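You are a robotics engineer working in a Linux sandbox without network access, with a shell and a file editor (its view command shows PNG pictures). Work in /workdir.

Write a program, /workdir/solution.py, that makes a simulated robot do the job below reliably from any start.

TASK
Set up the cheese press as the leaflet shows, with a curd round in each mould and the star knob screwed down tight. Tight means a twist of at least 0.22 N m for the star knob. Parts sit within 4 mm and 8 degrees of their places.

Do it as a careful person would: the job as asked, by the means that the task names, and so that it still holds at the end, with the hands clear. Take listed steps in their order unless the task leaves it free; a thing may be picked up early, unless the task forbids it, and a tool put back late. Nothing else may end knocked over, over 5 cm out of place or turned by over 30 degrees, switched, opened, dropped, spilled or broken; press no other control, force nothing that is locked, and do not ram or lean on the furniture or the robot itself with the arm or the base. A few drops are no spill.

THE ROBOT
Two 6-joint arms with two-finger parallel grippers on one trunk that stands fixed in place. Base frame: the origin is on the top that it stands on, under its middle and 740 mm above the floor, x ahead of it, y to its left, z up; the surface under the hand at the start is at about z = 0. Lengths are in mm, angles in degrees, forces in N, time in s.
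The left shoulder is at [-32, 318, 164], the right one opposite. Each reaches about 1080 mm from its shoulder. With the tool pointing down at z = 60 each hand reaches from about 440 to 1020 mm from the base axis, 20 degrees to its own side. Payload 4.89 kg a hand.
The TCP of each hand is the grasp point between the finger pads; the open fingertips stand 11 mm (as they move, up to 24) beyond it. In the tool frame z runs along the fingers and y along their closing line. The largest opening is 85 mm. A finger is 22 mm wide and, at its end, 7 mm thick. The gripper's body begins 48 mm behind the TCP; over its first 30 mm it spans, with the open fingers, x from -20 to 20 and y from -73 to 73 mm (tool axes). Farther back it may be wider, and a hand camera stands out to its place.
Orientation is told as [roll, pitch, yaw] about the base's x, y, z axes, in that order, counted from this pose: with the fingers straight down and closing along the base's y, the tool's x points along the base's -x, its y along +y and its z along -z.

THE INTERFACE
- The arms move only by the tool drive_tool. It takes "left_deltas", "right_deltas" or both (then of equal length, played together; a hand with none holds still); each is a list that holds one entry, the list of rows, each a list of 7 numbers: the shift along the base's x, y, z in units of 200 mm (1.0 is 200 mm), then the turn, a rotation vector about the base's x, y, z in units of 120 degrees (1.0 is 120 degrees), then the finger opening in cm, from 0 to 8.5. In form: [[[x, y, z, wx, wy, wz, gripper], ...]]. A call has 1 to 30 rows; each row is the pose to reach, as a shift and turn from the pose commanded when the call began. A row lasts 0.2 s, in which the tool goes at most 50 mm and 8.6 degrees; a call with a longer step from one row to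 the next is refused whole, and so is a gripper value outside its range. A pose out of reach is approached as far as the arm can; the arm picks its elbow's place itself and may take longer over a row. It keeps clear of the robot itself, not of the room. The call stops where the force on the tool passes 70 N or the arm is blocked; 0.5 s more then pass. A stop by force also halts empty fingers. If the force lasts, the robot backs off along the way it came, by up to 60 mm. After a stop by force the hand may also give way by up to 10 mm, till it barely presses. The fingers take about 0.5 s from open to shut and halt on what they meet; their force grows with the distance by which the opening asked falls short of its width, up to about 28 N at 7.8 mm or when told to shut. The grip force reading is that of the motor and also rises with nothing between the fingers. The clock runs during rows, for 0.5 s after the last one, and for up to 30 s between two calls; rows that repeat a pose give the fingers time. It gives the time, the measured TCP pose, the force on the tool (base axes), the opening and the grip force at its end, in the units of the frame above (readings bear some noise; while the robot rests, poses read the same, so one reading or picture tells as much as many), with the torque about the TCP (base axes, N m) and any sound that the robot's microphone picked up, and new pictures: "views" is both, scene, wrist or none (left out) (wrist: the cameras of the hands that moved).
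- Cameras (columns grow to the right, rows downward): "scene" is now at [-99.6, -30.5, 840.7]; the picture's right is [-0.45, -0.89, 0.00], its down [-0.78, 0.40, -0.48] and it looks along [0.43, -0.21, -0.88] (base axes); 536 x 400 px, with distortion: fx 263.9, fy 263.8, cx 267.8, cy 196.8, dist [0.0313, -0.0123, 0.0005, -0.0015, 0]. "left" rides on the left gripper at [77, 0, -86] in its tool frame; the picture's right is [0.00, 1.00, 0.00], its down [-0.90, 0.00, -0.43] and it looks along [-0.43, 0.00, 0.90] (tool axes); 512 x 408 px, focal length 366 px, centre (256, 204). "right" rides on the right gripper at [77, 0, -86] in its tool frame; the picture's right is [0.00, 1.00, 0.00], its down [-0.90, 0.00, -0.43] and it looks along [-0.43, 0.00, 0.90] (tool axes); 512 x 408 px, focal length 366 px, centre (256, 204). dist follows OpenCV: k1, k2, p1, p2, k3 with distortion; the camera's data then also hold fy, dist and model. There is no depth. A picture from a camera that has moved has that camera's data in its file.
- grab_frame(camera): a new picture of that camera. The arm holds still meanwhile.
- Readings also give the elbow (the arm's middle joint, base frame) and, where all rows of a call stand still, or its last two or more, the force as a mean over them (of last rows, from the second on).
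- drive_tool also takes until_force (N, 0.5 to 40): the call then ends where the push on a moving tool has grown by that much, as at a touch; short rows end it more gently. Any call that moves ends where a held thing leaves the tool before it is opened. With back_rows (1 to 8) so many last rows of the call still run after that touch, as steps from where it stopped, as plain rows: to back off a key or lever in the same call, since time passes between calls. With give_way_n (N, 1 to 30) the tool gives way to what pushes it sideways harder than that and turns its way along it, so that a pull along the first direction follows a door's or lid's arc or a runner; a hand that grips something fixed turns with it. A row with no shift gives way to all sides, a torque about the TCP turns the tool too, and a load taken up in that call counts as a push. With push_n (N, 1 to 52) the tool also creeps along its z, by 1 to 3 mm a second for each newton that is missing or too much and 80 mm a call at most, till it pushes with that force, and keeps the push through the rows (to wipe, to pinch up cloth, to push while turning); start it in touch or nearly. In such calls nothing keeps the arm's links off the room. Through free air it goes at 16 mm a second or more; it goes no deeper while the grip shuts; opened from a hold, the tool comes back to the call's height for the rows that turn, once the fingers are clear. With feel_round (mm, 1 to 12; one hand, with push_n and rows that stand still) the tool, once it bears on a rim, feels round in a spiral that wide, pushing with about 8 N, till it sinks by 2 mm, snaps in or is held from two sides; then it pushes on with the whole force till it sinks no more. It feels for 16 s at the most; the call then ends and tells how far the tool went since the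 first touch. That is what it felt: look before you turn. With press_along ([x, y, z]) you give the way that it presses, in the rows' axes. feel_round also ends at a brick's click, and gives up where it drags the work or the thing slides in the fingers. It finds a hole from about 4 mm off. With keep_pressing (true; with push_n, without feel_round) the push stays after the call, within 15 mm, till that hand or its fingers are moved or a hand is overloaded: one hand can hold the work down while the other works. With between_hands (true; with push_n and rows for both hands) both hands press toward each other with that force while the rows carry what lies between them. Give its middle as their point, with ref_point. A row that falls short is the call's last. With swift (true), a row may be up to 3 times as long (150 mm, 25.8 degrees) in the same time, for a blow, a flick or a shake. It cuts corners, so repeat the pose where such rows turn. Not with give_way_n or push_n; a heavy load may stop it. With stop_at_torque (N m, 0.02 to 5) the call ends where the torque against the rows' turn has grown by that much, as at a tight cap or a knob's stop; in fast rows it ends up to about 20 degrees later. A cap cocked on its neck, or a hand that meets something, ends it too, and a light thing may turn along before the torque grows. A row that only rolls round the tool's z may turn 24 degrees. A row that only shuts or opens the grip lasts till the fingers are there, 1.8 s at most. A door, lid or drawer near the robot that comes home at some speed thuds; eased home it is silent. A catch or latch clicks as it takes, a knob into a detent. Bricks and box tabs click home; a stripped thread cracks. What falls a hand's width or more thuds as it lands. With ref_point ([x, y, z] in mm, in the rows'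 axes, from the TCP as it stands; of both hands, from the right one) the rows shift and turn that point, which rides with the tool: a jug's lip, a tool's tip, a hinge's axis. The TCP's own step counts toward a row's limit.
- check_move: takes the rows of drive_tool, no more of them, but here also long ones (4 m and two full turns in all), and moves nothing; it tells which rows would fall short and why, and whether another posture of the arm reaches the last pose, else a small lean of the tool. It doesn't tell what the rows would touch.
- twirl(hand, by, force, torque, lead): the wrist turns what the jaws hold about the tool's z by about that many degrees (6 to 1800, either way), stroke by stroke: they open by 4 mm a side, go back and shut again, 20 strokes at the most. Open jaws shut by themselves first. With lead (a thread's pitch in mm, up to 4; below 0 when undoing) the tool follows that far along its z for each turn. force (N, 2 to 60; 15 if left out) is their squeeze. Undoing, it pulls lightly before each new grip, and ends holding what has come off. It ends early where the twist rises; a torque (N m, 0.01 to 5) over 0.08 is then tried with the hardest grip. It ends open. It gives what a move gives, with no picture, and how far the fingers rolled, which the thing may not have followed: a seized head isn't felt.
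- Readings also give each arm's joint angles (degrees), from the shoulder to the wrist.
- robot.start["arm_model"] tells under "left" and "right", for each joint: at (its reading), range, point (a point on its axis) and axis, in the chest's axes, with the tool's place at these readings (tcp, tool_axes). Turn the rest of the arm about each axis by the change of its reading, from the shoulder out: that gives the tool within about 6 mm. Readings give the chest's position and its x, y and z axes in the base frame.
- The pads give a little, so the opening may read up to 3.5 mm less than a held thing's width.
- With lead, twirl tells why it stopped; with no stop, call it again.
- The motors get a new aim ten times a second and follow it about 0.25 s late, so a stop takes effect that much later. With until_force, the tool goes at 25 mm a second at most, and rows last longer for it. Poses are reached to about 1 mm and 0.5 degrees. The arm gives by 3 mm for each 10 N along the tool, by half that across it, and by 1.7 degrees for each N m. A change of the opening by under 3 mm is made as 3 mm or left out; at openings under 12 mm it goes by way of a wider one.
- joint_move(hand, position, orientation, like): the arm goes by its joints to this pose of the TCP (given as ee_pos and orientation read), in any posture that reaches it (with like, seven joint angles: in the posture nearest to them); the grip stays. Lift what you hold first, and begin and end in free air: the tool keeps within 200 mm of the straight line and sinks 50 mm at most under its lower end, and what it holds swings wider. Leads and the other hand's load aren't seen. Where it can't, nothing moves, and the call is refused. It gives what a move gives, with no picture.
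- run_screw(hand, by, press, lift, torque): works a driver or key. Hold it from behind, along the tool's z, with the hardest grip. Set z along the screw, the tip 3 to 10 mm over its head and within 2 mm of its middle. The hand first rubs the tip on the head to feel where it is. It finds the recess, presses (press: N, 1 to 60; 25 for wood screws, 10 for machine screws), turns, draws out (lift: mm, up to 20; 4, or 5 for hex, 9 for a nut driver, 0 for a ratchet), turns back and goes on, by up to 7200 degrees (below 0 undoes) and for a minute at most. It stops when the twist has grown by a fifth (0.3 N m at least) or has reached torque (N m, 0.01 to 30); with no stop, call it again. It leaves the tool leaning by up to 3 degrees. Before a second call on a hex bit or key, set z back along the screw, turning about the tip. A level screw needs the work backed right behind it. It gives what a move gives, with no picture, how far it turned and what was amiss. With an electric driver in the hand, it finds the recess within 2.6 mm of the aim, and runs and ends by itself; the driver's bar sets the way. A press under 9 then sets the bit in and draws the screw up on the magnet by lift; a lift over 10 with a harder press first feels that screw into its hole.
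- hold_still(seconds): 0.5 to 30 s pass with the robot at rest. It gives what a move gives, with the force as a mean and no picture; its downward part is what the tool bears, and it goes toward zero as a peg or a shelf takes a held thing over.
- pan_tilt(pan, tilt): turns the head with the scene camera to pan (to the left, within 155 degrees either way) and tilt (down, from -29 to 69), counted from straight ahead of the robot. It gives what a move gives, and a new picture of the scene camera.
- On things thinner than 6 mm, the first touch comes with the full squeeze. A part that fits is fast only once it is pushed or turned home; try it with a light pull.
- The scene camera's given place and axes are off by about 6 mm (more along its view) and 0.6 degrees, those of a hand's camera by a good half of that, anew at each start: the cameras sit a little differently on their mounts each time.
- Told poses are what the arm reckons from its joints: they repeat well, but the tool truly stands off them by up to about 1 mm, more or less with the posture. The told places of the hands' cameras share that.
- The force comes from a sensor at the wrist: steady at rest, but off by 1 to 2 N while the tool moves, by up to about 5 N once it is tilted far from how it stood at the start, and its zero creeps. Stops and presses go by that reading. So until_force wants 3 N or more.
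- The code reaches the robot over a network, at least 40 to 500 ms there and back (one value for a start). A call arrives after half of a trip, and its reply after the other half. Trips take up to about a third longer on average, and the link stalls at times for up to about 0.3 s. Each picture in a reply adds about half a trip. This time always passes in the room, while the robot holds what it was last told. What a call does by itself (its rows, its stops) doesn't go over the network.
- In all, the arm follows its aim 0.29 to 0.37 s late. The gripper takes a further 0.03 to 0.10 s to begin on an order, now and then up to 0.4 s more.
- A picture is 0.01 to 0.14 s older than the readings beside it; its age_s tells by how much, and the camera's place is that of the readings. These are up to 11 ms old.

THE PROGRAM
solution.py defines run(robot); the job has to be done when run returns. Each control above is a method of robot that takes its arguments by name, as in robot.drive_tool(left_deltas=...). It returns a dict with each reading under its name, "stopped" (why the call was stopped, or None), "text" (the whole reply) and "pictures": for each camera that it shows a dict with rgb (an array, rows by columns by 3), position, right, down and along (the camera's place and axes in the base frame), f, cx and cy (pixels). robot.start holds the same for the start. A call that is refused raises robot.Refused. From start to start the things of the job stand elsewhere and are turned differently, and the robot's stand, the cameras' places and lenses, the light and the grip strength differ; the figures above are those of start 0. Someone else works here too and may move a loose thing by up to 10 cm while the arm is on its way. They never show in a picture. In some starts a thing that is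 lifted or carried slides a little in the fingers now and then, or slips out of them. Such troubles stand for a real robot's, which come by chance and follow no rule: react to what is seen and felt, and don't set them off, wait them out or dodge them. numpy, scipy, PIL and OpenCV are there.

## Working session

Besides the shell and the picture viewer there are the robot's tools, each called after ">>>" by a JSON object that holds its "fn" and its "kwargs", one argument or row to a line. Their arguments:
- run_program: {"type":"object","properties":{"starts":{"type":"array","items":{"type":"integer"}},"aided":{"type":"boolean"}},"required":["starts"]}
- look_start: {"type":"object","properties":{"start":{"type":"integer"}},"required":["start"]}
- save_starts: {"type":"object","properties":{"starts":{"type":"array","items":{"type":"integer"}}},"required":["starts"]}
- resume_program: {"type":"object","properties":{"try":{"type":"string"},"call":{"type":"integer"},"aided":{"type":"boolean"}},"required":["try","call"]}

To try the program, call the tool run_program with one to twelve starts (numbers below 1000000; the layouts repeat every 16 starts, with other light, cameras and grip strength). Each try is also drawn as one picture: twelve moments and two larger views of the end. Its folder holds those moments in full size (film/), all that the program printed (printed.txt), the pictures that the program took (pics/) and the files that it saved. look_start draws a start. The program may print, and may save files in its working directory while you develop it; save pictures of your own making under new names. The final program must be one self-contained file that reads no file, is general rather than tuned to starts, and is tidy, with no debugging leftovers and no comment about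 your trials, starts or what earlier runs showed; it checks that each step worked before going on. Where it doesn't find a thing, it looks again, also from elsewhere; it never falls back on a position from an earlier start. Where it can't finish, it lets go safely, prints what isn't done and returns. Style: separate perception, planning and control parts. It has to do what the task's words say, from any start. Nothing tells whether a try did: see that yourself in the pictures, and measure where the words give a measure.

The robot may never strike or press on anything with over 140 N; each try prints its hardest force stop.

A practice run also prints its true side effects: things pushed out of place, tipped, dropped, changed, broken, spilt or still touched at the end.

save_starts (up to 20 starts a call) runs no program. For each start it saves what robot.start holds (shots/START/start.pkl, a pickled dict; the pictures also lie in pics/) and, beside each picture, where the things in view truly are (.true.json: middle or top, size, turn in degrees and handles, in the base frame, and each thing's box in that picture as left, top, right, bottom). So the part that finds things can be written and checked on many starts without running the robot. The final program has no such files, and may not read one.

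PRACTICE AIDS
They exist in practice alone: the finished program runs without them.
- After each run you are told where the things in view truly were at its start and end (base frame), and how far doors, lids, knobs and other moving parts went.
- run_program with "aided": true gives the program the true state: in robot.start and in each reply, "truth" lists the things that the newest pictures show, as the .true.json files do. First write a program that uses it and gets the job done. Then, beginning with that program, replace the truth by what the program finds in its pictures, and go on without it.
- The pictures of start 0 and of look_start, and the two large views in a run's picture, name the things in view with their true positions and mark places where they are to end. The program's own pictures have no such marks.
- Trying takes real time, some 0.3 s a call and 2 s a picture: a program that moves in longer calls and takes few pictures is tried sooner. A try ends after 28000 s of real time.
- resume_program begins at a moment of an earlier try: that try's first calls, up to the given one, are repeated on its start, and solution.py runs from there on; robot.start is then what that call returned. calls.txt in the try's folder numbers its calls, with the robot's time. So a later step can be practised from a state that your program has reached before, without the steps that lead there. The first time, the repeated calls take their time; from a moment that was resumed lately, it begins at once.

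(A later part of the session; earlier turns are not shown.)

```bash
cd /workdir/dev; cat src/50_scout.py src/55_handle.py
```

```text
# =============================================================================
# CONTROL: looking round
# =============================================================================

class Scout:
    """Looks the table over with the cameras and fills the room with what it finds."""

    def __init__(self, arms, mover):
        self.arms, self.mover, self.room = arms, mover, mover.room

    def view_from(self, hand, posture):
        """A list of the view from a posture; it is empty if the arm cannot get there."""
        try:
            self.mover.go(hand, posture)
        except Trouble as trouble:
            print(f"A viewpoint was left out: {trouble}.")
            return []
        return [self.arms.look(hand)]

    def tour(self, hand, survey, least_gain):
        """One hand's pictures from high up."""
        views = []
        self.mover.make_room(hand, busy_postures(hand))
        survey.prepare(hand, self.arms.joints(OTHER[hand]))
        while (posture := survey.next_posture(self.arms.joints(hand), least_gain)) is not None:
            for view in self.view_from(hand, posture):
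                survey.mark(view)
                views.append(view)
        return views

    def lacking(self):
        return [kind for kind, (count, _) in INVENTORY.items()
                if kind not in SUPPORTS and len(self.room.all(kind)) < count]

    def survey(self, overviews):
        """Looks, and looks again from elsewhere, until nothing is lacking. Then maps the rest of the table."""
        survey, views = Survey(self.room, self.arms.optics), {hand: [] for hand in HANDS}
        for view in overviews:
            survey.mark(view, worth=0.0)
        for least_gain in (7.0, 1.2, 0.4):
            for hand in HANDS:
                views[hand] += self.tour(hand, survey, least_gain)
            table = take_stock(self.room, views["left"] + views["right"], overviews)
            for hand in filter(views.get, HANDS):
                self.arms.optics[hand].mount = calibrate(views[hand], self.room.things)
            if not self.lacking():
                break
            survey.need = np.maximum(survey.need, 0.03)
        self.room.clutter, self.room.bare_cells = table.clutter(self.room.things), table.open_cells()
        if self.room.all("leaflet"):
            self.room.travel_height = LOW_TRAVEL

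    def views_from(self, hand, postures):
        """The views from some postures, taken in turn from the nearer end."""
        if len(postures):
            self.mover.make_room(hand, densely(np.vstack([self.arms.joints(hand), postures])))
        order = -1 if self.arms.joints(hand)[5] > 0 else 1
        return [view for posture in postures[::order] for view in self.view_from(hand, posture)]

    def calibrate(self, hand):
        """Finds exactly where a hand's camera sits, from views all round a large thing."""
        views = self.views_from(hand, calibration_postures(Space(self.room, hand), self.room.things))
        if len(views) > 2:
            self.arms.optics[hand].mount = calibrate(views, self.room.things)

    def close_views(self, thing):
        """Up to three views of a thing from near by, taken with the hand that gets round it best."""
        rounds = {hand: postures_round(Space(self.room, hand), thing) for hand in HANDS}
        hand = max(HANDS, key=lambda hand: len(rounds[hand]))
        return self.views_from(hand, thinned(rounds[hand], 3))

    def find(self, place, first_hand):
        """Looks for what is lacking, first near a place and then all over the table."""
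        survey, views = Survey(self.room, self.arms.optics), []
        distances = np.linalg.norm((survey.cells - place)[:, :2], axis=1)
        for radius in (150.0, 400.0, np.inf):
            survey.need = np.where(distances < radius, np.maximum(survey.need * bool(views), 0.3), 0.0)
            for hand in (first_hand, OTHER[first_hand]):
                more = self.tour(hand, survey, 1.5)
                views += more
                if more:
                    count = len(self.room.things)
                    take_stock(self.room, views)
                    for thing in self.room.things[count:]:
                        locate(thing, views, self.room.things, reach=20.0)
                    note("find", radius, hand, len(views), self.lacking())
                if not self.lacking():
                    return
        self.room.mistakes.clear()
# =============================================================================
# CONTROL: handling and fitting the parts
# =============================================================================

CURD_SQUEEZE = (0.4, 3.2)


class Handler:
    """Takes things, keeps an eye on them in the fingers and sets them down."""

    def __init__(self, arms, mover, planner):
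        self.arms, self.mover, self.room, self.planner = arms, mover, mover.room, planner
        self.way_back, self.source = dict.fromkeys(HANDS), dict.fromkeys(HANDS)
        self.last_loss = None

    def held(self, hand):
        load = self.mover.load[hand]
        return Thing(load.kind, self.arms.pose(hand) @ load.pose)

    def go_in(self, hand, hover):
        """Goes to where a straight way down begins, and keeps that place to come back to."""
        self.arms.line(hand, hover)
        self.way_back[hand] = hover[:3, 3]

    def come_out(self, hand):
        """Goes back along the straight way, if the hand is on one, as far as the arm reaches."""
        if self.way_back[hand] is not None:
            pose = self.arms.pose(hand)
            with suppress(FellShort):
                self.arms.line(hand, shift(*(self.way_back[hand] - pose[:3, 3])) @ pose, 18.0)
            self.way_back[hand] = None

    def forget(self, hand, thing):
        """Notes that a thing has to be looked for."""
        self.last_loss = thing.middle, hand
        if thing in self.room.things:
            self.room.things.remove(thing)
            self.room.mistakes.append(thing)

    def reach(self, plan):
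        """Brings the fingers down at a thing. Gives their pose on it, or None if the plan no longer fits."""
        arms, hand, thing = self.arms, plan.hand, plan.thing
        arms.opening[hand] = plan.pick.opening
        self.mover.travel(hand, plan.pick.joints[-1])
        grasp, planned = inverse(thing.pose) @ plan.pick.end, thing.points()
        if not locate(thing, [arms.look(hand)], self.room.things):
            self.forget(hand, thing)
            raise Trouble(f"the {thing.kind} is not where it was seen")
        change = np.linalg.norm(thing.points() - planned, axis=1).max()
        note("hover", thing.kind, round(change, 1), thing.pose[:3, 3], round(tilt_of(thing.pose), 1))
        if change > np.clip(plan.pick.gap - 1.5, 2.0, 6.0):
            return None
        self.go_in(hand, shift(*plan.pick.out) @ thing.pose @ grasp)
        if arms.feel(hand, thing.pose @ grasp, 5.0) > 2.0:
            raise Trouble(f"the hand was stopped on its way to the {thing.kind}")
        return grasp

    def push(self, plan):
        """Pushes a thing gently along the table with the fingers shut."""
        hand, stroke = plan.hand, plan.pick.push
        self.mover.make_room(hand, plan.pick.joints)
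        if self.reach(plan) is None:
            return
        left = self.arms.feel(hand, shift(*stroke) @ self.arms.pose(hand), 8.0)
        gone = unit(stroke) * max(0.0, np.linalg.norm(stroke) - left - RUN_UP)
        plan.thing.pose, self.way_back[hand] = shift(*gone) @ plan.thing.pose, self.way_back[hand] + gone
        self.come_out(hand)
        if left > 10:
            raise Trouble(f"the {plan.thing.kind} did not slide")

    def take(self, plan):
        """Grips a thing. Tells if it did, rather than finding that the plan no longer fits."""
        arms, hand, thing = self.arms, plan.hand, plan.thing
        load = Thing(thing.kind, inverse(plan.grasp.pose))
        self.mover.make_room(hand, np.vstack([plan.pick.joints, plan.place.joints]), load)
        grasp = self.reach(plan)
        if grasp is None:
            return False
        if not is_still_there(thing, arms.look(hand), self.room.things):
            raise Trouble(f"the {thing.kind} is not between the fingers")
        in_hand = inverse(arms.pose(hand)) @ thing.pose @ grasp @ load.pose
        self.close_on(hand, thing.kind)
        if not self.feels(hand, thing.kind):
            width = arms.width(hand)
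            arms.grip(hand, plan.pick.opening)
            raise Trouble(f"the fingers closed to {width:.0f} mm on the {thing.kind}")
        self.room.things.remove(thing)
        self.source[hand] = plan.pick.joints[-1], plan.pick.out, arms.pose(hand)
        self.mover.load[hand] = Thing(thing.kind, shift(y=(load.pose - in_hand)[1, 3]) @ in_hand)
        return True

    def close_on(self, hand, kind):
        """Closes the fingers on a thing; on a curd in the smallest steps, until the grip is light and steady."""
        arms, hold = self.arms, GRIPS[kind].hold
        for spare in (9.0, 6.0, 3.0, 0.0) if kind == "curd" else (0.0,):
            arms.grip(hand, hold + spare)
        for _ in range(4 if kind == "curd" else 0):
            if not arms.grip(hand, hold, rows=3) and CURD_SQUEEZE[0] < arms.squeeze(hand) < CURD_SQUEEZE[1]:
                return

    def feels(self, hand, kind):
        """Whether the fingers' width and force are those of a grip on a kind."""
        rule, width = GRIPS[kind], self.arms.width(hand)
        if kind == "curd":
            return width < rule.width and self.arms.squeeze(hand) > CURD_SQUEEZE[0]
        return max(1.2, rule.width - 4.5) < width < rule.width + 3

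    def is_empty(self, hand, kind):
        """Whether the fingers have closed as far as they were told, with nothing to hold them apart."""
        return not self.feels(hand, kind) and self.arms.width(hand) < GRIPS[kind].hold + 2

    def check_load(self, hand):
        """Measures how the load sits in the fingers, and gives the view. A load that is gone is forgotten."""
        load, view = self.mover.load[hand], self.arms.look(hand)
        (share, pose), empty = place_in_hand(load, view), self.is_empty(hand, load.kind)
        if share < 0.25 or not (self.feels(hand, load.kind) or load.kind == "curd"):
            if not empty:
                self.put_back(hand)
            self.forget(hand, self.let_go(hand))
            raise Trouble(f"the {load.kind} has slipped {'out of' if empty else 'in'} the fingers")
        load.pose = pose
        if self.way_back[hand] is None and self.held(hand).points()[:, 2].min() < LOW_TRAVEL - 10:
            self.mover.lift_clear(hand)
        return view

    def put_back(self, hand):
        """Takes a load whose place in the fingers is unknown back to where it came from, and eases it down."""
        posture, out, end = self.source[hand]
        self.come_out(hand)
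        self.mover.travel(hand, posture)
        self.go_in(hand, shift(*out) @ end)
        self.arms.feel(hand, end, 4.0)

    def way_to(self, hand, goal):
        """The straight way down to a goal for the load as it sits now, or None."""
        return self.planner.place(Space(self.room, hand), self.mover.load[hand], goal, self.arms.joints(hand))

    def let_go(self, hand):
        """Opens the fingers and gives the thing that was held."""
        thing = self.held(hand)
        self.arms.grip(hand, max(GRIPS[thing.kind].release, self.arms.opening[hand]))
        self.mover.load[hand] = None
        return thing

    def set_down(self, hand, goals):
        """Sets the load down at the first of some goals on the table that it can be taken to."""
        arms, load = self.arms, self.mover.load[hand]
        way = next(filter(None, (self.way_to(hand, goal) for goal in goals)), None)
        if way is None:
            raise Trouble(f"there is no room to set the {load.kind} down")
        pose = way.end @ load.pose
        with self.planner.trying(hand, way):
            self.mover.travel(hand, way.joints[-1])
            self.check_load(hand)
            end = pose @ inverse(load.pose)
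            self.go_in(hand, shift(*way.out) @ end)
            if arms.feel(hand, shift(*10 * unit(way.out)) @ end, 4.0) > 2.0:
                raise Trouble(f"something is in the way of the {load.kind}")
            arms.feel(hand, shift(z=-2.0) @ end, 3.0, 1.5)
        self.room.add(come_to_rest(self.let_go(hand).kind, pose))
        self.come_out(hand)

    def free(self, hand):
        """Gets a hand out into free air, and sets down on the table whatever it holds."""
        self.come_out(hand)
        load = self.mover.load[hand]
        if load:
            self.check_load(hand)
            self.set_down(hand, self.planner.rests(load, [hand]))


TIGHT = 0.35
THREAD_LEAD = 1.5


class Fitter:
    """Puts held parts into the press."""

    def __init__(self, handler, scout, press):
        self.handler, self.scout, self.press = handler, scout, press
        self.arms, self.mover, self.room = handler.arms, handler.mover, handler.room

    def find_guides(self, hand, guides, view):
        """Measures where the things are that the load has to fit."""
        for guide in guides:
            others = [thing for thing in (*self.room.things, self.handler.held(hand)) if thing is not guide]
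            spread = upright_spread(guide.kind, 3.0, 0.5, 0.05)
            share, seen = fit_upright(guide.kind, [guide.pose], spread, [view], others, COARSE_TO_FINE)
            note("guide", guide.kind, share, (seen.pose - guide.pose)[:3, 3])
            if share > GOOD_SHARE:
                guide.pose = seen.pose
            elif guide is guides[0]:
                self.press.in_doubt = True
                raise Trouble(f"the {guide.kind} is not as it was")

    def insert(self, hand, side):
        """Takes the load to the press, lowers it onto its seat and lets go."""
        handler, press, load = self.handler, self.press, self.mover.load[hand]
        guides, way = press.guides(load.kind, side), handler.way_to(hand, press.goal(load.kind, side))
        if way is None or load.kind == "knob" and way.end[2, 2] > -0.995:
            raise Trouble(f"the {load.kind} sits badly in the fingers")
        twin = turn(z=yaw_of(inverse(press.seat(load.kind, side)) @ way.end @ load.pose))
        with handler.planner.trying(hand, way):
            self.mover.make_room(hand, way.joints)
            hover, optics = shift(*way.out) @ way.end, self.arms.optics[hand]
            self.mover.travel(hand, viewing_posture(self.mover.space(hand), hover, load, guides, optics))
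            self.find_guides(hand, guides, handler.check_load(hand))
            self.seat_load(hand, press.seat(load.kind, side) @ twin, way.out[2])
        if load.kind == "knob":
            self.tighten(hand)
        handler.let_go(hand)
        handler.come_out(hand)

    def seat_load(self, hand, seat, rise):
        """Brings the load down onto a seat from so high above where it is let go, slowly where it may catch."""
        arms, load = self.arms, self.mover.load[hand]
        entry = ENTRY_HEIGHT.get(load.kind, POST_TOP) - SEAT_HEIGHT[load.kind]
        last = RELEASE_ABOVE_SEAT.get(load.kind, 0.0)

        def above(height):
            return shift(z=height) @ seat @ inverse(load.pose)

        self.handler.go_in(hand, above(last + rise))
        if arms.feel(hand, above(entry + 10), 5.0) > 2.0:
            raise Trouble(f"something is in the way of the {load.kind}")
        self.handler.check_load(hand)
        arms.line(hand, above(entry + 5))
        self.lower(hand, seat, max(entry - 9, last), 1.5)
        if entry - 9 > last + 10:
            self.lower(hand, seat, last + 10, 5.0)
        self.lower(hand, seat, last, 1.5, overshoot=0.0 if load.kind == "curd" else 2.0)

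    def lower(self, hand, seat, height, step, overshoot=0.0):
        """Lowers the load straight down to a height above its seat, feeling round where it catches."""
        def still_to_go():
            return self.handler.held(hand).points()[:, 2].min() - seat[2, 3] - height

        kind = self.mover.load[hand].kind
        near_enough = 5.0 if kind in ("pan", "curd") else 3.0
        for attempts_left in (2, 1, 0):
            if still_to_go() + overshoot > 0.5:
                self.arms.feel(hand, shift(z=-still_to_go() - overshoot) @ self.arms.pose(hand), 3.0 + step, step)
            note("lowered", height, round(still_to_go(), 1))
            if still_to_go() > near_enough:
                self.handler.check_load(hand)
            if still_to_go() < near_enough:
                return
            if kind == "curd" or not attempts_left:
                raise Trouble(f"the {kind} does not go in")
            self.arms.feel_round(hand, 4.0)

    def tighten(self, hand):
        """Screws the knob down until the twist has twice risen to what is tight."""
        arms, post, stops = self.arms, self.press.base.pose[:2, 3], 0
        for angle in (360, *[1800] * 8):
            stopped = arms.twirl(hand, angle, TIGHT, THREAD_LEAD)
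            stops = stops + 1 if stopped and "torque asked" in stopped else 0
            if stops == 2:
                return
            pose = arms.pose(hand)
            arms.line(hand, shift(*post, pose[2, 3]) @ pointing_down(yaw_of(pose) + 180))
        raise Trouble("the knob does not get tight")

    def confirm(self, hand, kind, side):
        """Looks, if need be twice, whether a part that was let go over the press sits in its place."""
        seat = self.press.seat(kind, side)
        if np.linalg.norm((self.arms.pose(hand) - seat)[:2, 3]) > 130:
            return False
        return (self.enter(kind, side, [self.arms.look(hand)])
                or self.enter(kind, side, self.scout.close_views(Thing(kind, seat))))

    def enter(self, kind, side, views):
        """Counts a part as fitted if the views show it in its place, and tells whether they do."""
        part = seated_part(kind, self.press.seat(kind, side), views, self.room.things) if views else None
        if part:
            self.room.add(part)
            self.press.parts[kind, side] = part
        return part is not None

    def recheck_press(self, kind):
        """Finds the base again, with the parts on it. Tells whether one more part of a kind sits in its place."""
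        base, before = self.press.base, self.press.base.pose
        views = self.scout.close_views(base)
        if not views or not locate(base, views, [base]):
            raise Trouble("the press base was not found again")
        for part in self.press.parts.values():
            part.pose = base.pose @ inverse(before) @ part.pose
        self.press.in_doubt = False
        return any(self.enter(kind, side, views) for side in self.press.sides(kind))
```

```bash
cd /workdir/dev; cat src/60_job.py src/27_survey.py src/45_moves.py; cat t38.py t35.py t9.py
```

```text
# =============================================================================
# THE JOB
# =============================================================================

ATTEMPTS = 20


class Job:
    """Sets up the press, step by step."""

    def __init__(self, robot):
        self.arms, self.press = Arms(robot), Press()
        self.room = self.mover = self.planner = self.scout = self.handler = self.fitter = None

    def prepare(self):
        """Finds the table and everything on it, and where the hands' cameras sit."""
        overviews = [self.arms.view("scene")]
        for hand in HANDS:
            pose = self.arms.pose(hand)
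            self.arms.line(hand, shift(z=max(0.0, 340 - pose[2, 3])) @ pose)
        overviews += [self.arms.look_round(pan, 55) for pan in (-60, 55)]
        self.equip(Room(find_table(overviews)))
        self.scout.survey(overviews)
        if not self.room.all("base"):
            raise Trouble("the press base was not found")
        for hand in HANDS[::-1]:
            self.scout.calibrate(hand)
        self.press.base = self.room.all("base")[0]

    def equip(self, room):
        self.room, self.mover, self.planner = room, Mover(self.arms, room), Planner(room)
        self.scout, self.handler = Scout(self.arms, self.mover), Handler(self.arms, self.mover, self.planner)
        self.fitter = Fitter(self.handler, self.scout, self.press)

    def loose(self, kind):
        """The parts of a kind that lie on the table. What has gone missing is looked for first."""
        def known():
            return [thing for thing in self.room.all(kind) if thing not in self.press.parts.values()]

        if self.handler.last_loss or not known():
            place, hand = self.handler.last_loss or (self.press.base.middle, HANDS[0])
            self.handler.last_loss = None
            self.scout.find(place, hand)
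        if not known():
            self.press.in_doubt = True
            raise Trouble(f"the {kind} was not found")
        return known()

    def plan(self, kind):
        """The best plan to take a part to the press, or else to a handier place. Failing both, takes a closer look."""
        parts, postures = self.loose(kind), {hand: self.arms.joints(hand) for hand in HANDS}
        tasks = [(part, self.press.goal(kind, side)) for part in parts for side in self.press.sides(kind)]
        plans = []
        for way in (self.planner.direct, self.planner.staged, self.planner.pushed):
            if all(plan.merit < POOR_MERIT for plan in plans):
                plans += [plan for part, goal in tasks if (plan := way(part, goal, postures))]
        if plans:
            return max(plans, key=lambda plan: plan.merit)
        for part in parts:
            views = self.scout.close_views(part)
            if not views or not locate(part, views, self.room.things):
                self.handler.forget(HANDS[0], part)
        raise Trouble(f"no hand can take the {kind} as it was seen")

    def deliver(self, plan):
        """Takes a gripped part to its goal. Tells whether it then sits in the press."""
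        handler, hand, kind, side = self.handler, plan.hand, plan.thing.kind, plan.goal.side
        for _ in range(3):
            with reporting():
                handler.come_out(hand)
                handler.check_load(hand)
                if side is None:
                    handler.set_down(hand, [plan.goal, *self.planner.rests(self.mover.load[hand], [hand])])
                    return False
                self.fitter.insert(hand, side)
            if not self.mover.load[hand] or self.press.in_doubt:
                break
        if self.mover.load[hand] or side is None:
            return False
        handler.come_out(hand)
        place = self.arms.pose(hand)[:3, 3]
        seated = self.fitter.confirm(hand, kind, side)
        handler.last_loss = None if seated else (place, hand)
        return seated

    def step(self, kind):
        """Fits one part of a kind."""
        for _ in range(ATTEMPTS):
            with reporting():
                for hand in HANDS:
                    self.handler.free(hand)
                if self.press.in_doubt and self.fitter.recheck_press(kind):
                    return
                plan = self.plan(kind)
                note("plan", kind, plan.hand, *((plan.grasp.tilt, plan.goal.side) if plan.goal else ("push", plan.pick.push)), round(plan.pick.gap), round(plan.merit))
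                with self.planner.trying(plan.hand, plan.pick):
                    taken = self.handler.take(plan) if plan.goal else self.handler.push(plan)
                if taken and self.deliver(plan):
                    return
        raise Trouble(f"the {kind} could not be fitted")

    def do(self):
        self.prepare()
        for kind in STEPS[len(self.press.parts):]:
            self.step(kind)

    def withdraw(self):
        """Sets down whatever is still held, and raises the hands clear of the work."""
        for hand in HANDS if self.handler else ():
            for _ in range(3):
                with reporting():
                    self.handler.free(hand)
                    self.mover.lift_clear(hand)
                    break


@contextmanager
def reporting():
    """Prints any trouble that comes up, and carries on."""
    try:
        yield
    except Trouble as trouble:
        print(f"Setback: {trouble}.")


def run(robot):
    job = Job(robot)
    try:
        job.do()
        print("The press is set up and its knob is tight.")
    except Exception as trouble:  # whatever went wrong, the hands have to let go safely
        print(f"Stopped: {trouble}. Not done: {', '.join(STEPS[len(job.press.parts):])}.")
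    job.withdraw()
# =============================================================================
# PLANNING: where to look from
# =============================================================================

class Survey:
    """Chooses high viewpoints, one after another, until the table has been seen all over."""

    def __init__(self, room, optics):
        self.room, self.optics = room, optics
        steps = np.arange(-1200.0, 1201.0, 30.0)
        cells = at_height(lattice(steps, steps), 0.0)
        from_feet = np.min([np.linalg.norm((cells - FOOT[hand])[:, :2], axis=1) for hand in HANDS], axis=0)
        on_table = room.within_edges(cells).min(axis=1) > 20
        self.cells = cells[on_table & (from_feet > 95) & (from_feet < 950) & (np.hypot(*cells.T[:2]) > 55)]
        self.need = np.ones(len(self.cells))
        self.joints, self.shown = np.zeros((0, 6)), np.zeros((0, len(self.cells)))

    def shown_by(self, camera):
        return camera.shows(self.cells + 10 * UP, 25) & camera.shows(self.cells + 40 * UP, 15)

    def mark(self, view, worth=1.0):
        """Lowers the need to see what a view has shown, and most where it shows the bare table."""
        shown = self.shown_by(view)
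        bare = view.bare(self.cells[:, None] + at_height(lattice(*[np.arange(-28.0, 29.0, 7.0)] * 2), 0.0)).all(axis=1)
        self.need[shown & bare] *= 0.05
        self.need[shown] *= 1 - 0.75 * worth

    def prepare(self, hand, other_joints):
        """Lists the postures that look down from high up, and which cells each one shows."""
        spots = self.cells[(self.cells[:, :2] % 90 == 0).all(axis=1)]
        tools = np.array([shift(x, y, 335.0) @ pointing_down(yaw + 30 * (index % 2), 25.0)
                          for index, (x, y, _) in enumerate(spots) for yaw in range(0, 360, 60)])
        joints = joint_angles(hand, tools)
        free = Space(self.room, hand, other_joints=other_joints).travel_margins(joints) > 18
        ones, others, radii = some(arm_capsules(hand, joints[free]), slice(0, 3))
        other_ones, other_others, _ = some(arm_capsules(OTHER[hand], other_joints), slice(0, 3))
        cameras = [Camera(tool @ self.optics[hand].camera_in_tool, self.optics[hand].lens, tool,
                          capsules=[(one, other, radii), (other_ones[0], other_others[0], radii)])
                   for tool, one, other in zip(tools[free], ones, others)]
        self.joints = joints[free]
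        self.shown = np.reshape([self.shown_by(camera) for camera in cameras], (-1, len(self.cells)))

    def next_posture(self, now, least_gain):
        """The posture most worth a picture, if one is left."""
        gains = self.shown @ self.need
        if not (gains > least_gain).any():
            return None
        best = np.argmax(np.where(gains > least_gain, gains / (joint_distance(self.joints, now) + 1200), 0))
        self.shown[joint_distance(self.joints, self.joints[best]) < 100] = False
        return self.joints[best]


def postures_round(space, thing):
    """Postures that look at a thing from all round, from near and far, in the order of the wrist's roll."""
    top, postures = (*thing.middle[:2], thing.points()[:, 2].max()), []
    for sector in range(6):
        tools = np.array([shift(*top) @ pointing_down(60 * sector + yaw) @ shift(-aside, 0, -height)
                          for height in ((70.0, 110.0), (150.0, 110.0))[sector % 2]
                          for aside in (35.0, 0.0, 70.0) for yaw in (0, 20, -20)])
        joints = joint_angles(space.hand, tools)
        postures += list(joints[space.travel_margins(joints) > 5][:1])
    return np.reshape(sorted(postures, key=lambda posture: posture[5]), (-1, 6))


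def calibration_postures(space, things):
    """Postures round the first of the large things that can be looked at from nearly all sides."""
    best = np.zeros((0, 6))
    large = [thing for kind in INVENTORY if kind != "leaflet" for thing in things if thing.kind == kind]
    for thing in large[:5]:
        if len(best) < 5:
            best = max(best, postures_round(space, thing), key=len)
    return best


def viewing_posture(space, hover, load, guides, optics):
    """A posture near a pose from which the tops of some things show past the load."""
    tops = np.vstack([thinned(moved(guide.pose, points[points[:, 2] > points[:, 2].max() - 13]), 20)
                      for guide in guides for points in [EDGES[guide.kind][0]]])
    offsets = lattice([0.0, -35.0, -70.0], [0.0, -30.0, 30.0, -60.0, 60.0])
    ahead = unit(hover[:3, 0] * (1, 1, 0))
    tools = np.array([shift(*(x * ahead + y * np.cross(UP, ahead))) @ hover for x, y in offsets])
    joints, merits = joint_angles(space.hand, tools), -np.linalg.norm(offsets, axis=1) / 400
    for index, tool in enumerate(tools):
        camera = Camera(tool @ optics.camera_in_tool, optics.lens, tool, GRIPS[load.kind].width)
        behind_load = hidden(camera.pose[:3, 3], tops, tool @ load.pose, SHAPES[load.kind], 8.0)
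        merits[index] += np.mean(camera.shows(tops, 30) & ~behind_load)
    margins = space.travel_margins(joints, GRIPS[load.kind].width, load)
    return joints[np.argmax(merits - 10 * (margins < min(0, margins[0])))]
# =============================================================================
# CONTROL: moving about the room
# =============================================================================

def densely(postures, step=80.0):
    """Postures all along the straight joint moves through some postures."""
    return np.vstack([np.linspace(one, other, int(joint_distance(one, other) / step) + 2)
                      for one, other in zip(postures, postures[1:])])


def busy_postures(hand):
    """Postures all over the middle of the table, where both arms work."""
    joints = joint_angles(hand, np.array([shift(x, y, 200) @ pointing_down(yaw)
                                          for x, y, yaw in lattice([300, 600], [-200, 0, 200], [-60, 60])]))
    return joints[np.isfinite(joints).all(axis=1)]


class Mover:
    """Takes the arms about the room, and each one out of the other's way."""

    def __init__(self, arms, room):
        self.arms, self.room = arms, room
        self.load = dict.fromkeys(HANDS)

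    def space(self, hand, without=()):
        return Space(self.room, hand, without, self.arms.joints(OTHER[hand]))

    def route(self, space, goal, caution=0.0):
        hand = space.hand
        return space.route(self.arms.joints(hand), goal, self.arms.opening[hand], self.load[hand], caution)

    def go(self, hand, goal):
        """Takes an arm to a posture, round the other arm as that stands."""
        for caution in (0.0, 12.0, 24.0):
            if joint_distance(self.arms.joints(hand), goal) < 2:
                return
            with suppress(FellShort):
                return self.arms.follow(hand, self.route(self.space(hand), goal, caution))
        raise FellShort(f"the {hand} arm did not get through")

    def travel(self, hand, goal):
        """Takes an arm to a posture, with the other arm folded away first if it is in the way."""
        self.make_room(hand, densely(self.route(Space(self.room, hand), goal)))
        self.go(hand, goal)

    def lift_clear(self, hand):
        """Raises a hand well above the press, or as far towards that as there is room."""
        pose = self.arms.pose(hand)
        joints = joint_angles(hand, np.array([shift(z=z) @ pose for z in (100, 60, 30)]))
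        free = joints[self.space(hand).travel_margins(joints, self.arms.opening[hand]) > 5]
        if pose[2, 3] < POST_TOP + 140 and len(free):
            self.go(hand, free[0])

    def make_room(self, hand, postures, load=None):
        """Folds the other arm away if it stands too near to postures of this one; after shortfalls, farther."""
        other, wanted = OTHER[hand], arm_capsules(hand, postures, WIDE_OPEN, load or self.load[hand])
        now = self.arms.joints(other)
        gap, enough = arm_gaps(other, now[None], wanted)[0], min(44 + 8 * self.arms.shortfalls, 76)
        if gap > enough:
            return
        rests = folded(np.arange(-160.0, 161.0, 16.0), [np.clip(now[5], -120, 120)])
        rests = rests[self.space(other).travel_margins(rests, self.arms.opening[other], self.load[other]) > 5]
        gaps = arm_gaps(other, rests, wanted)
        later_gaps = arm_gaps(other, rests, arm_capsules(hand, busy_postures(hand)))
        merits = 25 * gaps.clip(None, enough + 4) + 3 * gaps.clip(None, 90) + later_gaps.clip(None, 120)
        order = np.argsort(joint_distance(rests, now) / 40 + 3 * (rests[:, 0] - 10).clip(0) - merits)
        for rest in rests[order][gaps[order] > gap + 10][:3]:
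            try:
                note("rest", other, rest, round(gap))
                return self.go(other, rest)
            except Trouble as trouble:
                print(f"A rest was left out: {trouble}.")
import sys,glob,os,re;sys.path.insert(0,'/workdir/dev')
import snap,numpy as np,sol as S
from sol import *
np.set_printoptions(precision=0,suppress=True,linewidth=200)
rows=[]
for d in sorted(glob.glob('/workdir/runs/0[34]*_start*')):
    run=os.path.basename(d)
    if not os.path.exists(d+'/log.pkl') or int(run[:3])<37: continue
    try: L=snap.log(run)
    except Exception as e: continue
    notes=open(d+'/notes.txt').read().split('\n')
    for i,l in enumerate(L):
        if l['tag']!='take': continue
        hand=list(l['picture'])[0]
        tcp=np.array(l['reading'][hand+'_ee_pos'])
        th=min((S.Thing(k,p) for k,p in l['things'] if k in S.GRIPS),key=lambda t:np.linalg.norm(t.points()-tcp,axis=1).min())
        if th.kind!='pan' or i+1>=len(L) or not L[i+1]['load']: continue
        nx=L[i+1];out=np.array(nx['reading'][hand+'_ee_pos'])-tcp
        dist=min(np.linalg.norm(th.points()[:,:2]-FOOT[h][:2],axis=1).min() for h in HANDS)
        held=[x for x in notes if ' held [' in x and x.split('@')[0].isdigit() and int(x.split('@')[0])>l['n']][:2]
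        g=[x for x in notes if x.startswith(f"{l['n']+1}@") and 'grip' in x]
        f=lambda x:re.sub(r' +',' ',' '.join(re.findall(r'\[[^\]]*\]',x)[2:3]))+' w'+x.split()[-1]
        rows.append((dist,f"{run:14s} L{int(run.split('start')[1])%16:<2d} foot {dist:4.0f} out {out} site {moved(inverse(th.pose),tcp)} grip {g[0].split()[-1] if g else ''} | "+' | '.join(map(f,held))))
for _,r in sorted(rows): print(r)
import sys;sys.argv=sys.argv[:1]+[]
exec(open('t9.py').read())
np.set_printoptions(precision=1,suppress=True,linewidth=200)
import os
room=layout_room(int(os.environ.get('L',6)));room.bare_cells=bare(room);kind=os.environ.get('K','pan');t=room.all(kind)[0]
for hand in HANDS:
    sp=Space(room,hand,[t])
    for g in grasps(kind):
        load=Thing(kind,inverse(g.pose))
        for i,pose in enumerate(t.pose@twins(t)):
            end=pose@g.pose
            for out,cost in exits(end,load):
                tools=np.array([shift(*(s*out))@end for s in WAY_SHARES]);j=joint_angles(hand,tools)
                if not within_limits(j).all(): continue
                arm=arm_capsules(hand,j)
                m1=sp.margins(arm,slice(1,7),own_gap=16.0).min();m2=sp.travel_margins(j[-1],8,load)[0];m3=sp.travel_margins(j[-1],8)[0]
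                if m1>-10: print(hand,g.tilt,g.pose[:2,3],i,out,'way',round(m1),'top',round(m2),'top noload',round(m3),'hand',round(sp.hand_gap(tools,hand_slabs(2.3,8)),1),'load',round(sp.load_gap(end,out,load),1))
import sol as S,numpy as np,sys,time
for k in dir(S): globals()[k]=getattr(S,k)
exec(open('aid_truth.py').read());exec(open('aid.py').read())
def bare(room):
    st=np.arange(-1290.,1291,30);c=S.lattice(st,st);c=c[room.within_edges(c).min(1)>20]
    return c[np.min([np.linalg.norm(c-FOOT[h][:2],axis=1) for h in HANDS],0)>130]
def desc(p): return f"{p.hand[0].upper()}{p.grasp.tilt or ''}"+(f"c{p.grasp.cost:.0f}" if p.thing.kind in('pan','bar') else '')+(f"/{np.hypot(*p.pick.out[:2]):.0f}" if np.hypot(*p.pick.out[:2])>5 else "")+f"[{p.pick.gap:.0f}{'s' if p.pick.opening!=GRIPS[p.thing.kind].approaches[0] else ''};{p.place.gap:.0f};{p.merit:.0f}]"
def sim(room):
    room.bare_cells=bare(room);press=Press();press.base=room.all('base')[0];pl=Planner(room);out=[]
    post={h:folded([40 if h=='left' else 0],[0])[0] for h in HANDS}
    for kind in STEPS:
        loose=[t for t in room.all(kind) if t not in press.parts.values()];d=kind[:3]+':'
        if not loose: out.append(d+'absent');press.parts[kind,press.sides(kind)[0]]=Thing(kind,press.seat(kind,press.sides(kind)[0]));continue
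        for _ in range(3):
            P=[p for t in loose for side in press.sides(kind) for p in [pl.direct(t,press.goal(kind,side),post)] if p]
            if P:
                p=max(P,key=lambda p:p.merit);d+=desc(p);t,side=p.thing,p.goal.side;break
            side=press.sides(kind)[0];t=loose[0]
            p=pl.staged(t,press.goal(kind,side),post)
            if not p: d+='FAIL';break
            d+=desc(p)+'>';t.pose=p.place.end@inverse(p.grasp.pose)
        t.pose=press.seat(kind,side);press.parts[kind,side]=t;out.append(d)
    return out
if __name__=='__main__' or True:
  for s in map(int,sys.argv[1:]):
    t0=time.time();out=sim(layout_room(s));print(s,f'{time.time()-t0:.0f}s',' '.join(out),flush=True)
```

```bash
cd /workdir/dev; export OMP_NUM_THREADS=1 OPENBLAS_NUM_THREADS=1; python3 build.py -o sol.py; python3 t38.py | head -40 | cut -c1-220; cat src/05_shapes.py
```

```text
044_start60    L12 foot   74 out [-53.  69. 122.] site [-32. -44.  31.] grip 15.0 | [ 0.1 -0. -0.1] w3.1 | [ 0.1 0. -0.1] w3.1
041_start44    L12 foot   75 out [-54.  68. 122.] site [-32. -45.  30.] grip 40.2 | [-0.2 -1.4 -0.2] w2.8 | [ 0. -0.1 0.4] w2.8
047_start76    L12 foot   75 out [  0.   0. 124.] site [-32. -44.  30.] grip 15.7 | [-0. -0. -0.3] w5.6 | [ 0.2 -0.2 0.3] w2.8
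043_start54    L6  foot   75 out [ 69.  55. 122.] site [-32.  44.  31.] grip 24.2 | [ 0. 0. -0.4] w0.0 | [ 0.1 10.1 -0. ] w3.1
048_start92    L12 foot   76 out [ -1.   1. 123.] site [-33. -45.  31.] grip 29.2 | [-0.4 83.5 -0.4] w3.6 | [ 1.3 -0.1 0.2] w3.2
048_start102   L6  foot   77 out [ -0.   0. 122.] site [32. 45. 31.] grip 29.6 | [0. 0.3 0.4] w3.5 | [-0. 0. -0.1] w2.7
046_start70    L6  foot   77 out [ 68.  52. 123.] site [-31.  45.  30.] grip 34.2 | [-0. -0. 1.] w0.0 | [-0.1 0.9 0.1] w2.9
037_start38    L6  foot   78 out [ 68.  54. 124.] site [-32.  45.  30.] grip 19.5 | [ 0. -0. 0.2] w0.0 | [0. 0. 0.2] w3.1
047_start71    L7  foot   91 out [  0.   1. 123.] site [ 32. -45.  30.] grip 37.9 | [-0.4 18.8 -0.3] w2.8 | [0.1 0.1 0.3] w2.8
048_start87    L7  foot   91 out [  2.  -0. 122.] site [ 32. -44.  31.] grip 28.7 | [-0.1 19.4 -0.3] w2.8 | [0.2 0.1 0.4] w2.8
046_start70    L6  foot   92 out [ -0.  -0. 122.] site [-32.  45.  30.] grip 34.2 | [-0.1 0.9 0.1] w2.9 | [-0.1 2.4 0. ] w2.9
037_start39    L7  foot   93 out [  0.  -0. 121.] site [ 32. -45.  31.] grip 16.4 | [ 0.1 20.2 0.6] w3.1 | [-0.3 -0.1 -0.6] w3.1
043_start55    L7  foot   94 out [ -0.   1. 122.] site [ 32. -45.  30.] grip 34.3 | [-0.3 19.1 0.4] w2.8 | [-0.1 0. -0.3] w2.8
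037_start38    L6  foot   94 out [-70. -49. 122.] site [31. 45. 30.] grip 19.3 | [0. 0. 0.2] w3.1 | [ 0. -0. -0.4] w2.8
037_start36    L4  foot   95 out [  0.  -1. 122.] site [ 32. -44.  30.] grip 37.1 | [-1.2 16.9 -0. ] w2.7 | [ 0.2 -0.1 0.4] w2.7
046_start68    L4  foot   96 out [  1.   0. 122.] site [ 32. -45.  31.] grip 34.6 | [-0.4 15.9 -0.1] w2.8 | [-0. -0.6 0.2] w2.8
043_start52    L4  foot   96 out [  1.   0. 123.] site [ 32. -45.  30.] grip 28.1 | [-0.4 16.3 -0.2] w2.8 | [ 0.1 -0.1 0.6] w2.8
043_start54    L6  foot   96 out [  1.   1. 123.] site [36. 44. 32.] grip 24.1 | [ 0.1 10.1 -0. ] w3.1 | [0.5 0.5 0.6] w3.1
048_start102   L6  foot  106 out [  1.   0. 122.] site [32. 45. 30.] grip 29.2 | [-0. 0. -0.1] w2.7 | [0. 0.7 0.5] w2.7
047_start77    L13 foot  107 out [  0.   0. 122.] site [ 32. -44.  31.] grip 26.0 | [0. 0.1 0.1] w2.9 | [-0.2 -0.2 -0.2] w2.9
041_start45    L13 foot  108 out [  0.   0. 124.] site [ 32. -45.  29.] grip 33.3 | [0. 0.1 0.6] w2.8 | [ 0.2 0.2 -0.2] w2.8
044_start61    L13 foot  109 out [  0.   1. 123.] site [-32.  45.  30.] grip 34.5 | [0.1 0. 0.1] w2.9 | [ 0.1 -0.7 -0.2] w2.9
047_start76    L12 foot  110 out [ -0.   1. 122.] site [-32. -45.  30.] grip 15.9 | [ 0.2 -0.2 0.3] w2.8 | [0. 0. 0.2] w3.1
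041_start47    L15 foot  113 out [  0.   0. 122.] site [-32.  45.  32.] grip 35.9 | [ 0. 0.1 -0.2] w2.8 | [0. 0. 0.3] w2.8
046_start79    L15 foot  114 out [ -0.   1. 124.] site [-32.  45.  30.] grip 17.2 | [-0. 0. -0.3] w2.8 | [0.1 2.4 0.2] w3.1
044_start63    L15 foot  114 out [ -0.  -1. 123.] site [-32.  45.  30.] grip 35.8 | [ 0. 0.2 -0.2] w2.8 | [-0. -0.1 -0. ] w2.8
037_start33    L1  foot  117 out [ -0.   0. 122.] site [ 32. -45.  31.] grip 16.3 | [0. 0.1 0.1] w2.8 | [ 0. -0. 0.3] w3.2
046_start65    L1  foot  117 out [ -0.   1. 121.] site [-32.  44.  31.] grip 26.6 | [ 0. 0.2 -0.3] w2.9 | [0. 6.6 0.3] w2.9
043_start49    L1  foot  117 out [  0.   1. 123.] site [ 32. -45.  31.] grip 31.0 | [-0. 0.5 -0. ] w2.8 | [-0. -0.1 0.3] w2.8
041_start43    L11 foot  119 out [  0.  -0. 122.] site [32. 45. 30.] grip 37.2 | [-0. 0.4 0.2] w2.9 | [ 0. -0.1 -0.1] w2.9
037_start38    L6  foot  120 out [ -0.   1. 123.] site [31. 44. 30.] grip 19.5 | [ 0. -0. -0.4] w2.8 | [-1.5 1.1 -0.1] w2.8
047_start75    L11 foot  120 out [ -0.  -1. 122.] site [32. 45. 30.] grip 15.9 | [-0.1 0.1 -0.3] w2.9 | [ 0. 0.1 -0.2] w3.1
044_start59    L11 foot  121 out [  1.  -1. 122.] site [-31.  44.  31.] grip 19.0 | [0. 0. 0.3] w2.9 | [ 0. 3.7 -0.3] w3.2
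040_start38    L6  foot  132 out [ -1.   0. 122.] site [32. 45. 30.] grip 19.6 | [0.1 0.4 0. ] w2.8 | [ 0. -0.1 0.1] w2.8
048_start78    L14 foot  133 out [ -0.   0. 123.] site [-32. -44.  30.] grip 17.1 | [ 0. 0. -0.1] w2.8 | [0.1 0.2 0.2] w2.8
047_start78    L14 foot  139 out [ -1.   0. 124.] site [-32. -45.  30.] grip 16.6 | [ 0. 0. -0.1] w2.8 | [ 0.1 -0.1 0.3] w2.8
048_start94    L14 foot  139 out [ -1.   0. 124.] site [-32. -45.  30.] grip 24.0 | [ 0.3 0. -0. ] w2.7 | [ 0. 0. -0.] w2.7
041_start46    L14 foot  140 out [ -1.  -0. 125.] site [-32. -45.  29.] grip 37.1 | [-0. -0.6 0.1] w2.8 | [-0. 0. -0.] w2.8
047_start72    L8  foot  149 out [ -1.   1. 122.] site [-32. -45.  30.] grip 35.9 | [-0. 0. -0.] w2.9 | [ 0. -0.2 0. ] w2.9
044_start56    L8  foot  153 out [ -0.   0. 123.] site [-32. -45.  31.] grip 34.1 | [ 0. -0.3 0.2] w2.8 | [-0. 0. 0.4] w2.8
# =============================================================================
# SHAPES: each is a set of upright slabs (x, y, half length, half width, radius, bottom, top, bore radius)
# =============================================================================

def disc(radius, bottom, top, x=0.0, y=0.0, bore=0.0):
    return [x, y, 0.0, 0.0, radius, bottom, top, bore]


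def block(half_x, half_y, bottom, top, x=0.0, y=0.0):
    return [x, y, half_x, half_y, 0.0, bottom, top, 0.0]


def leaflet_slabs(count=10):
    """A stepped block round the leaflet and its prop."""
    levels = np.linspace(0, LEAFLET_RIDGE[2], count + 1)
    fronts, backs = (np.linspace(y, LEAFLET_RIDGE[1], count + 1) for y in (LEAFLET_FOOT[1], -LEAFLET_FOOT[1]))
    return [block(LEAFLET_FOOT[0], (back - front) / 2, bottom, top, y=(back + front) / 2)
            for front, back, bottom, top in zip(fronts, backs, levels, levels[1:])]


LEAFLET_FOOT, LEAFLET_RIDGE = np.array([210.0, -98.0, 0.0]), np.array([210.0, 56.0, 265.0])
SEAT_OFFSET = 52.0
POST_TOP = 181.0
SHAPES = {kind: np.array(slabs) for kind, slabs in {
    "base": [block(125, 65, 0, 24), disc(5, 24, POST_TOP - 2), disc(4, 24, POST_TOP)]
            + [disc(3.5, 24, 34, x, y) for x in (-66, 66) for y in (-52, 52)],
    "pan": [block(99, 45, 0, 3), disc(9.7, 3, 24, bore=5.75)]
           + [disc(33, 3, 12, x, bore=32) for x in (-SEAT_OFFSET, SEAT_OFFSET)]
           + [disc(32.5, 3, 9.5, x, bore=30) for x in (-SEAT_OFFSET, SEAT_OFFSET)]
           + [block(100, 1.15, 0, 19.5, y=y) for y in (-44.85, 44.85)]
           + [block(1.15, 46, 0, 19.5, x=x) for x in (-98.85, 98.85)],
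    "mould": [disc(29, 0, 56, bore=26.2), disc(28, 0, 4)],
    "curd": [disc(24, 3, 43), disc(21.3, 0, 46)],
    "follower": [disc(25, 1, 10.7), disc(12, 10.7, 33.5), disc(5, 33.5, 49), disc(2.5, 35, 52)],
    "bar": [block(80, 17, 0, 16), disc(8, 0, 16, bore=5.75)]
           + [disc(8, 0, 16, x, bore=6.25) for x in (-SEAT_OFFSET, SEAT_OFFSET)],
    "spring": [disc(9.7, 0, 29, bore=7.5)],
    "washer": [disc(13.8, 0, 8.7, bore=6.5)],
    "knob": [disc(21, 8, 22, bore=5.5), disc(11, 0, 8, bore=5.5)]
            + [disc(5, 8, 22, 20.5 * np.cos(a), 20.5 * np.sin(a)) for a in np.arange(6) * np.pi / 3],
    "slate": [block(85, 40, 0, 6)],
    "board": [block(90, 35, 0, 7.5)] + [disc(5, 7.5, 28, x) for x in (-60, 0, 60)],
    "leaflet": leaflet_slabs(),
}.items()}
EDGE_SPACING = {kind: np.clip((slabs[:, 2] + slabs[:, 4]).max() / 12, 1.2, 4.0) for kind, slabs in SHAPES.items()}


def finger_reach(opening):
    """How far the fingertips stand beyond the TCP."""
    link = 57.15
    return 24.4 - link + np.sqrt(link ** 2 - (opening / 2 - 5.7) ** 2)


def hand_slabs(narrow, wide=None):
    """The hand in tool axes, with all the room that the fingers sweep between two openings."""
    wide = narrow if wide is None else wide
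    tip, inner, outer = finger_reach(narrow), narrow / 2, wide / 2
    slabs = [block(20, 68, -96, -47), disc(38, -200, -94), block(12, 17, -121, -80, x=-42),
             block(17, 13, -118, -80, x=81), block(16, 8, -124, -98, x=52)]
    for side in (-1, 1):
        for half_x, near, far, back, front in ((11, inner, outer + 7.5, tip - 38, tip),
                                               (10, inner + 5, outer + 14, tip - 46, tip - 6),
                                               (17, inner + 1, outer + 31, -50, tip - 42)):
            slabs.append(block(half_x, (far - near) / 2, back, front, y=side * (far + near) / 2))
    return np.array(slabs)


FINGER_SLABS = slice(5, None)


def slab_distance(points, slabs):
    """Signed distance of points from the nearest of the slabs."""
    p = points[..., None, :]
    dx, dy = np.abs(p[..., 0] - slabs[:, 0]) - slabs[:, 2], np.abs(p[..., 1] - slabs[:, 1]) - slabs[:, 3]
    aside = np.hypot(np.maximum(dx, 0), np.maximum(dy, 0)) + np.minimum(np.maximum(dx, dy), 0) - slabs[:, 4]
    above = np.maximum(slabs[:, 5] - p[..., 2], p[..., 2] - slabs[:, 6])
    outside = np.hypot(np.maximum(aside, 0), np.maximum(above, 0))
    return (outside + np.minimum(np.maximum(aside, above), 0)).min(axis=-1)


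def plan_distance(points, slab):
    """Signed distance of points from a slab's outline, seen from above."""
    return slab_distance(points, np.array([[*slab[:5], -1e4, 1e4]]))


def outline(slab, spacing):
    """Points round a slab's outline, seen from above, and their outward normals."""
    x, y, half_x, half_y, radius = slab[:5]
    if radius:
        count = 4 * max(2, int(np.ceil(np.pi * radius / 2 / spacing)))
        angle = np.arange(count) * 2 * np.pi / count
        normals = np.stack([np.cos(angle), np.sin(angle)], axis=1)
        return radius * normals + (x, y), normals
    points, normals = [], []
    for normal, across, along in (((1, 0), half_x, half_y), ((0, 1), half_y, half_x),
                                  ((-1, 0), half_x, half_y), ((0, -1), half_y, half_x)):
        steps = np.linspace(-along, along, int(np.ceil(2 * along / spacing)) + 1)
        points.append(across * np.array(normal) + steps[:, None] * (-normal[1], normal[0]))
        normals.append(np.tile(normal, (len(steps), 1)))
    return np.vstack(points) + (x, y), np.vstack(normals).astype(float)


def at_height(points, z):
    return np.concatenate([points, np.broadcast_to(z, points.shape[:-1])[..., None]], axis=-1)


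def lattice(*axes):
    return np.stack(np.meshgrid(*axes, indexing="ij"), axis=-1).reshape(-1, len(axes))


def top_face(slab, spacing, inset=0.0):
    """A grid of points on a slab's top, so far inside its outline."""
    steps = [np.arange(-(half // spacing), half // spacing + 1) * spacing for half in slab[2:4] + slab[4]]
    points = at_height(lattice(*steps) + slab[:2], slab[6])
    return points[plan_distance(points, slab) <= -inset]


def skin(slabs, spacing=6.0):
    """Points all over the sides and tops of slabs."""
    points = []
    for slab in np.array(slabs):
        levels = np.linspace(slab[5], slab[6], int(np.ceil((slab[6] - slab[5]) / (2 * spacing))) + 1)
        points += [at_height(outline(slab, spacing)[0], z) for z in levels] + [top_face(slab, 1.7 * spacing)]
    return np.vstack(points)


SKINS = {kind: skin(slabs, 12.0 if kind == "leaflet" else 6.0) for kind, slabs in SHAPES.items()}
MAST_FOOT = np.array([disc(46, 0, 48), block(32, 30, 48, 90), block(90, 27, 88, 106, x=-15), disc(30, 88, 114, -78)])
MAST_SKIN = skin(MAST_FOOT)
MAST_CAPSULES = (np.array([[0.0, 0.0, 100.0], [-130.0, 0.0, 830.0]]),
                 np.array([[-160.0, 0.0, 780.0], [-130.0, 0.0, 900.0]]), np.array([19.0, 110.0]))


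class Thing:
    """Something on the table. Its pose is that of the middle of its underside."""

    def __init__(self, kind, pose):
        self.kind, self.pose = kind, pose

    @property
    def middle(self):
        return moved(self.pose, UP * SKINS[self.kind][:, 2].max() / 2)

    def points(self):
        return moved(self.pose, SKINS[self.kind])

    def capsule(self):
        """The ends and the radius of a capsule that holds it."""
        points = SKINS[self.kind]
        low, high = points.min(axis=0), points.max(axis=0)
        half = np.array([high[0] - high[1] / 2, 0, 0]) * (high[0] > 2 * high[1])
        centre = (low + high) / 2
        radius = np.linalg.norm(points - centre - np.clip(points - centre, -half, half), axis=1).max()
        return moved(self.pose, centre - half), moved(self.pose, centre + half), radius


LYING_TILT = {"spring": 90.0, "curd": 90.0, "mould": 90.0, "follower": 117.5}
REVERSIBLE = ("spring", "curd")


def is_lying(thing):
    return tilt_of(thing.pose) > 45


def is_tipped(thing):
    return thing.kind in LYING_TILT and tilt_of(thing.pose) > 20


def end_for_end(kind):
    return shift(z=SHAPES[kind][:, 6].max()) @ turn(x=180)


def grounded(kind, axes):
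    """The pose in which a thing with some axes touches the table, with its middle over the origin."""
    thing = Thing(kind, shift(*-axes[:3, 3]) @ axes)
    return shift(*-thing.middle[:2], -thing.points()[:, 2].min()) @ thing.pose
```

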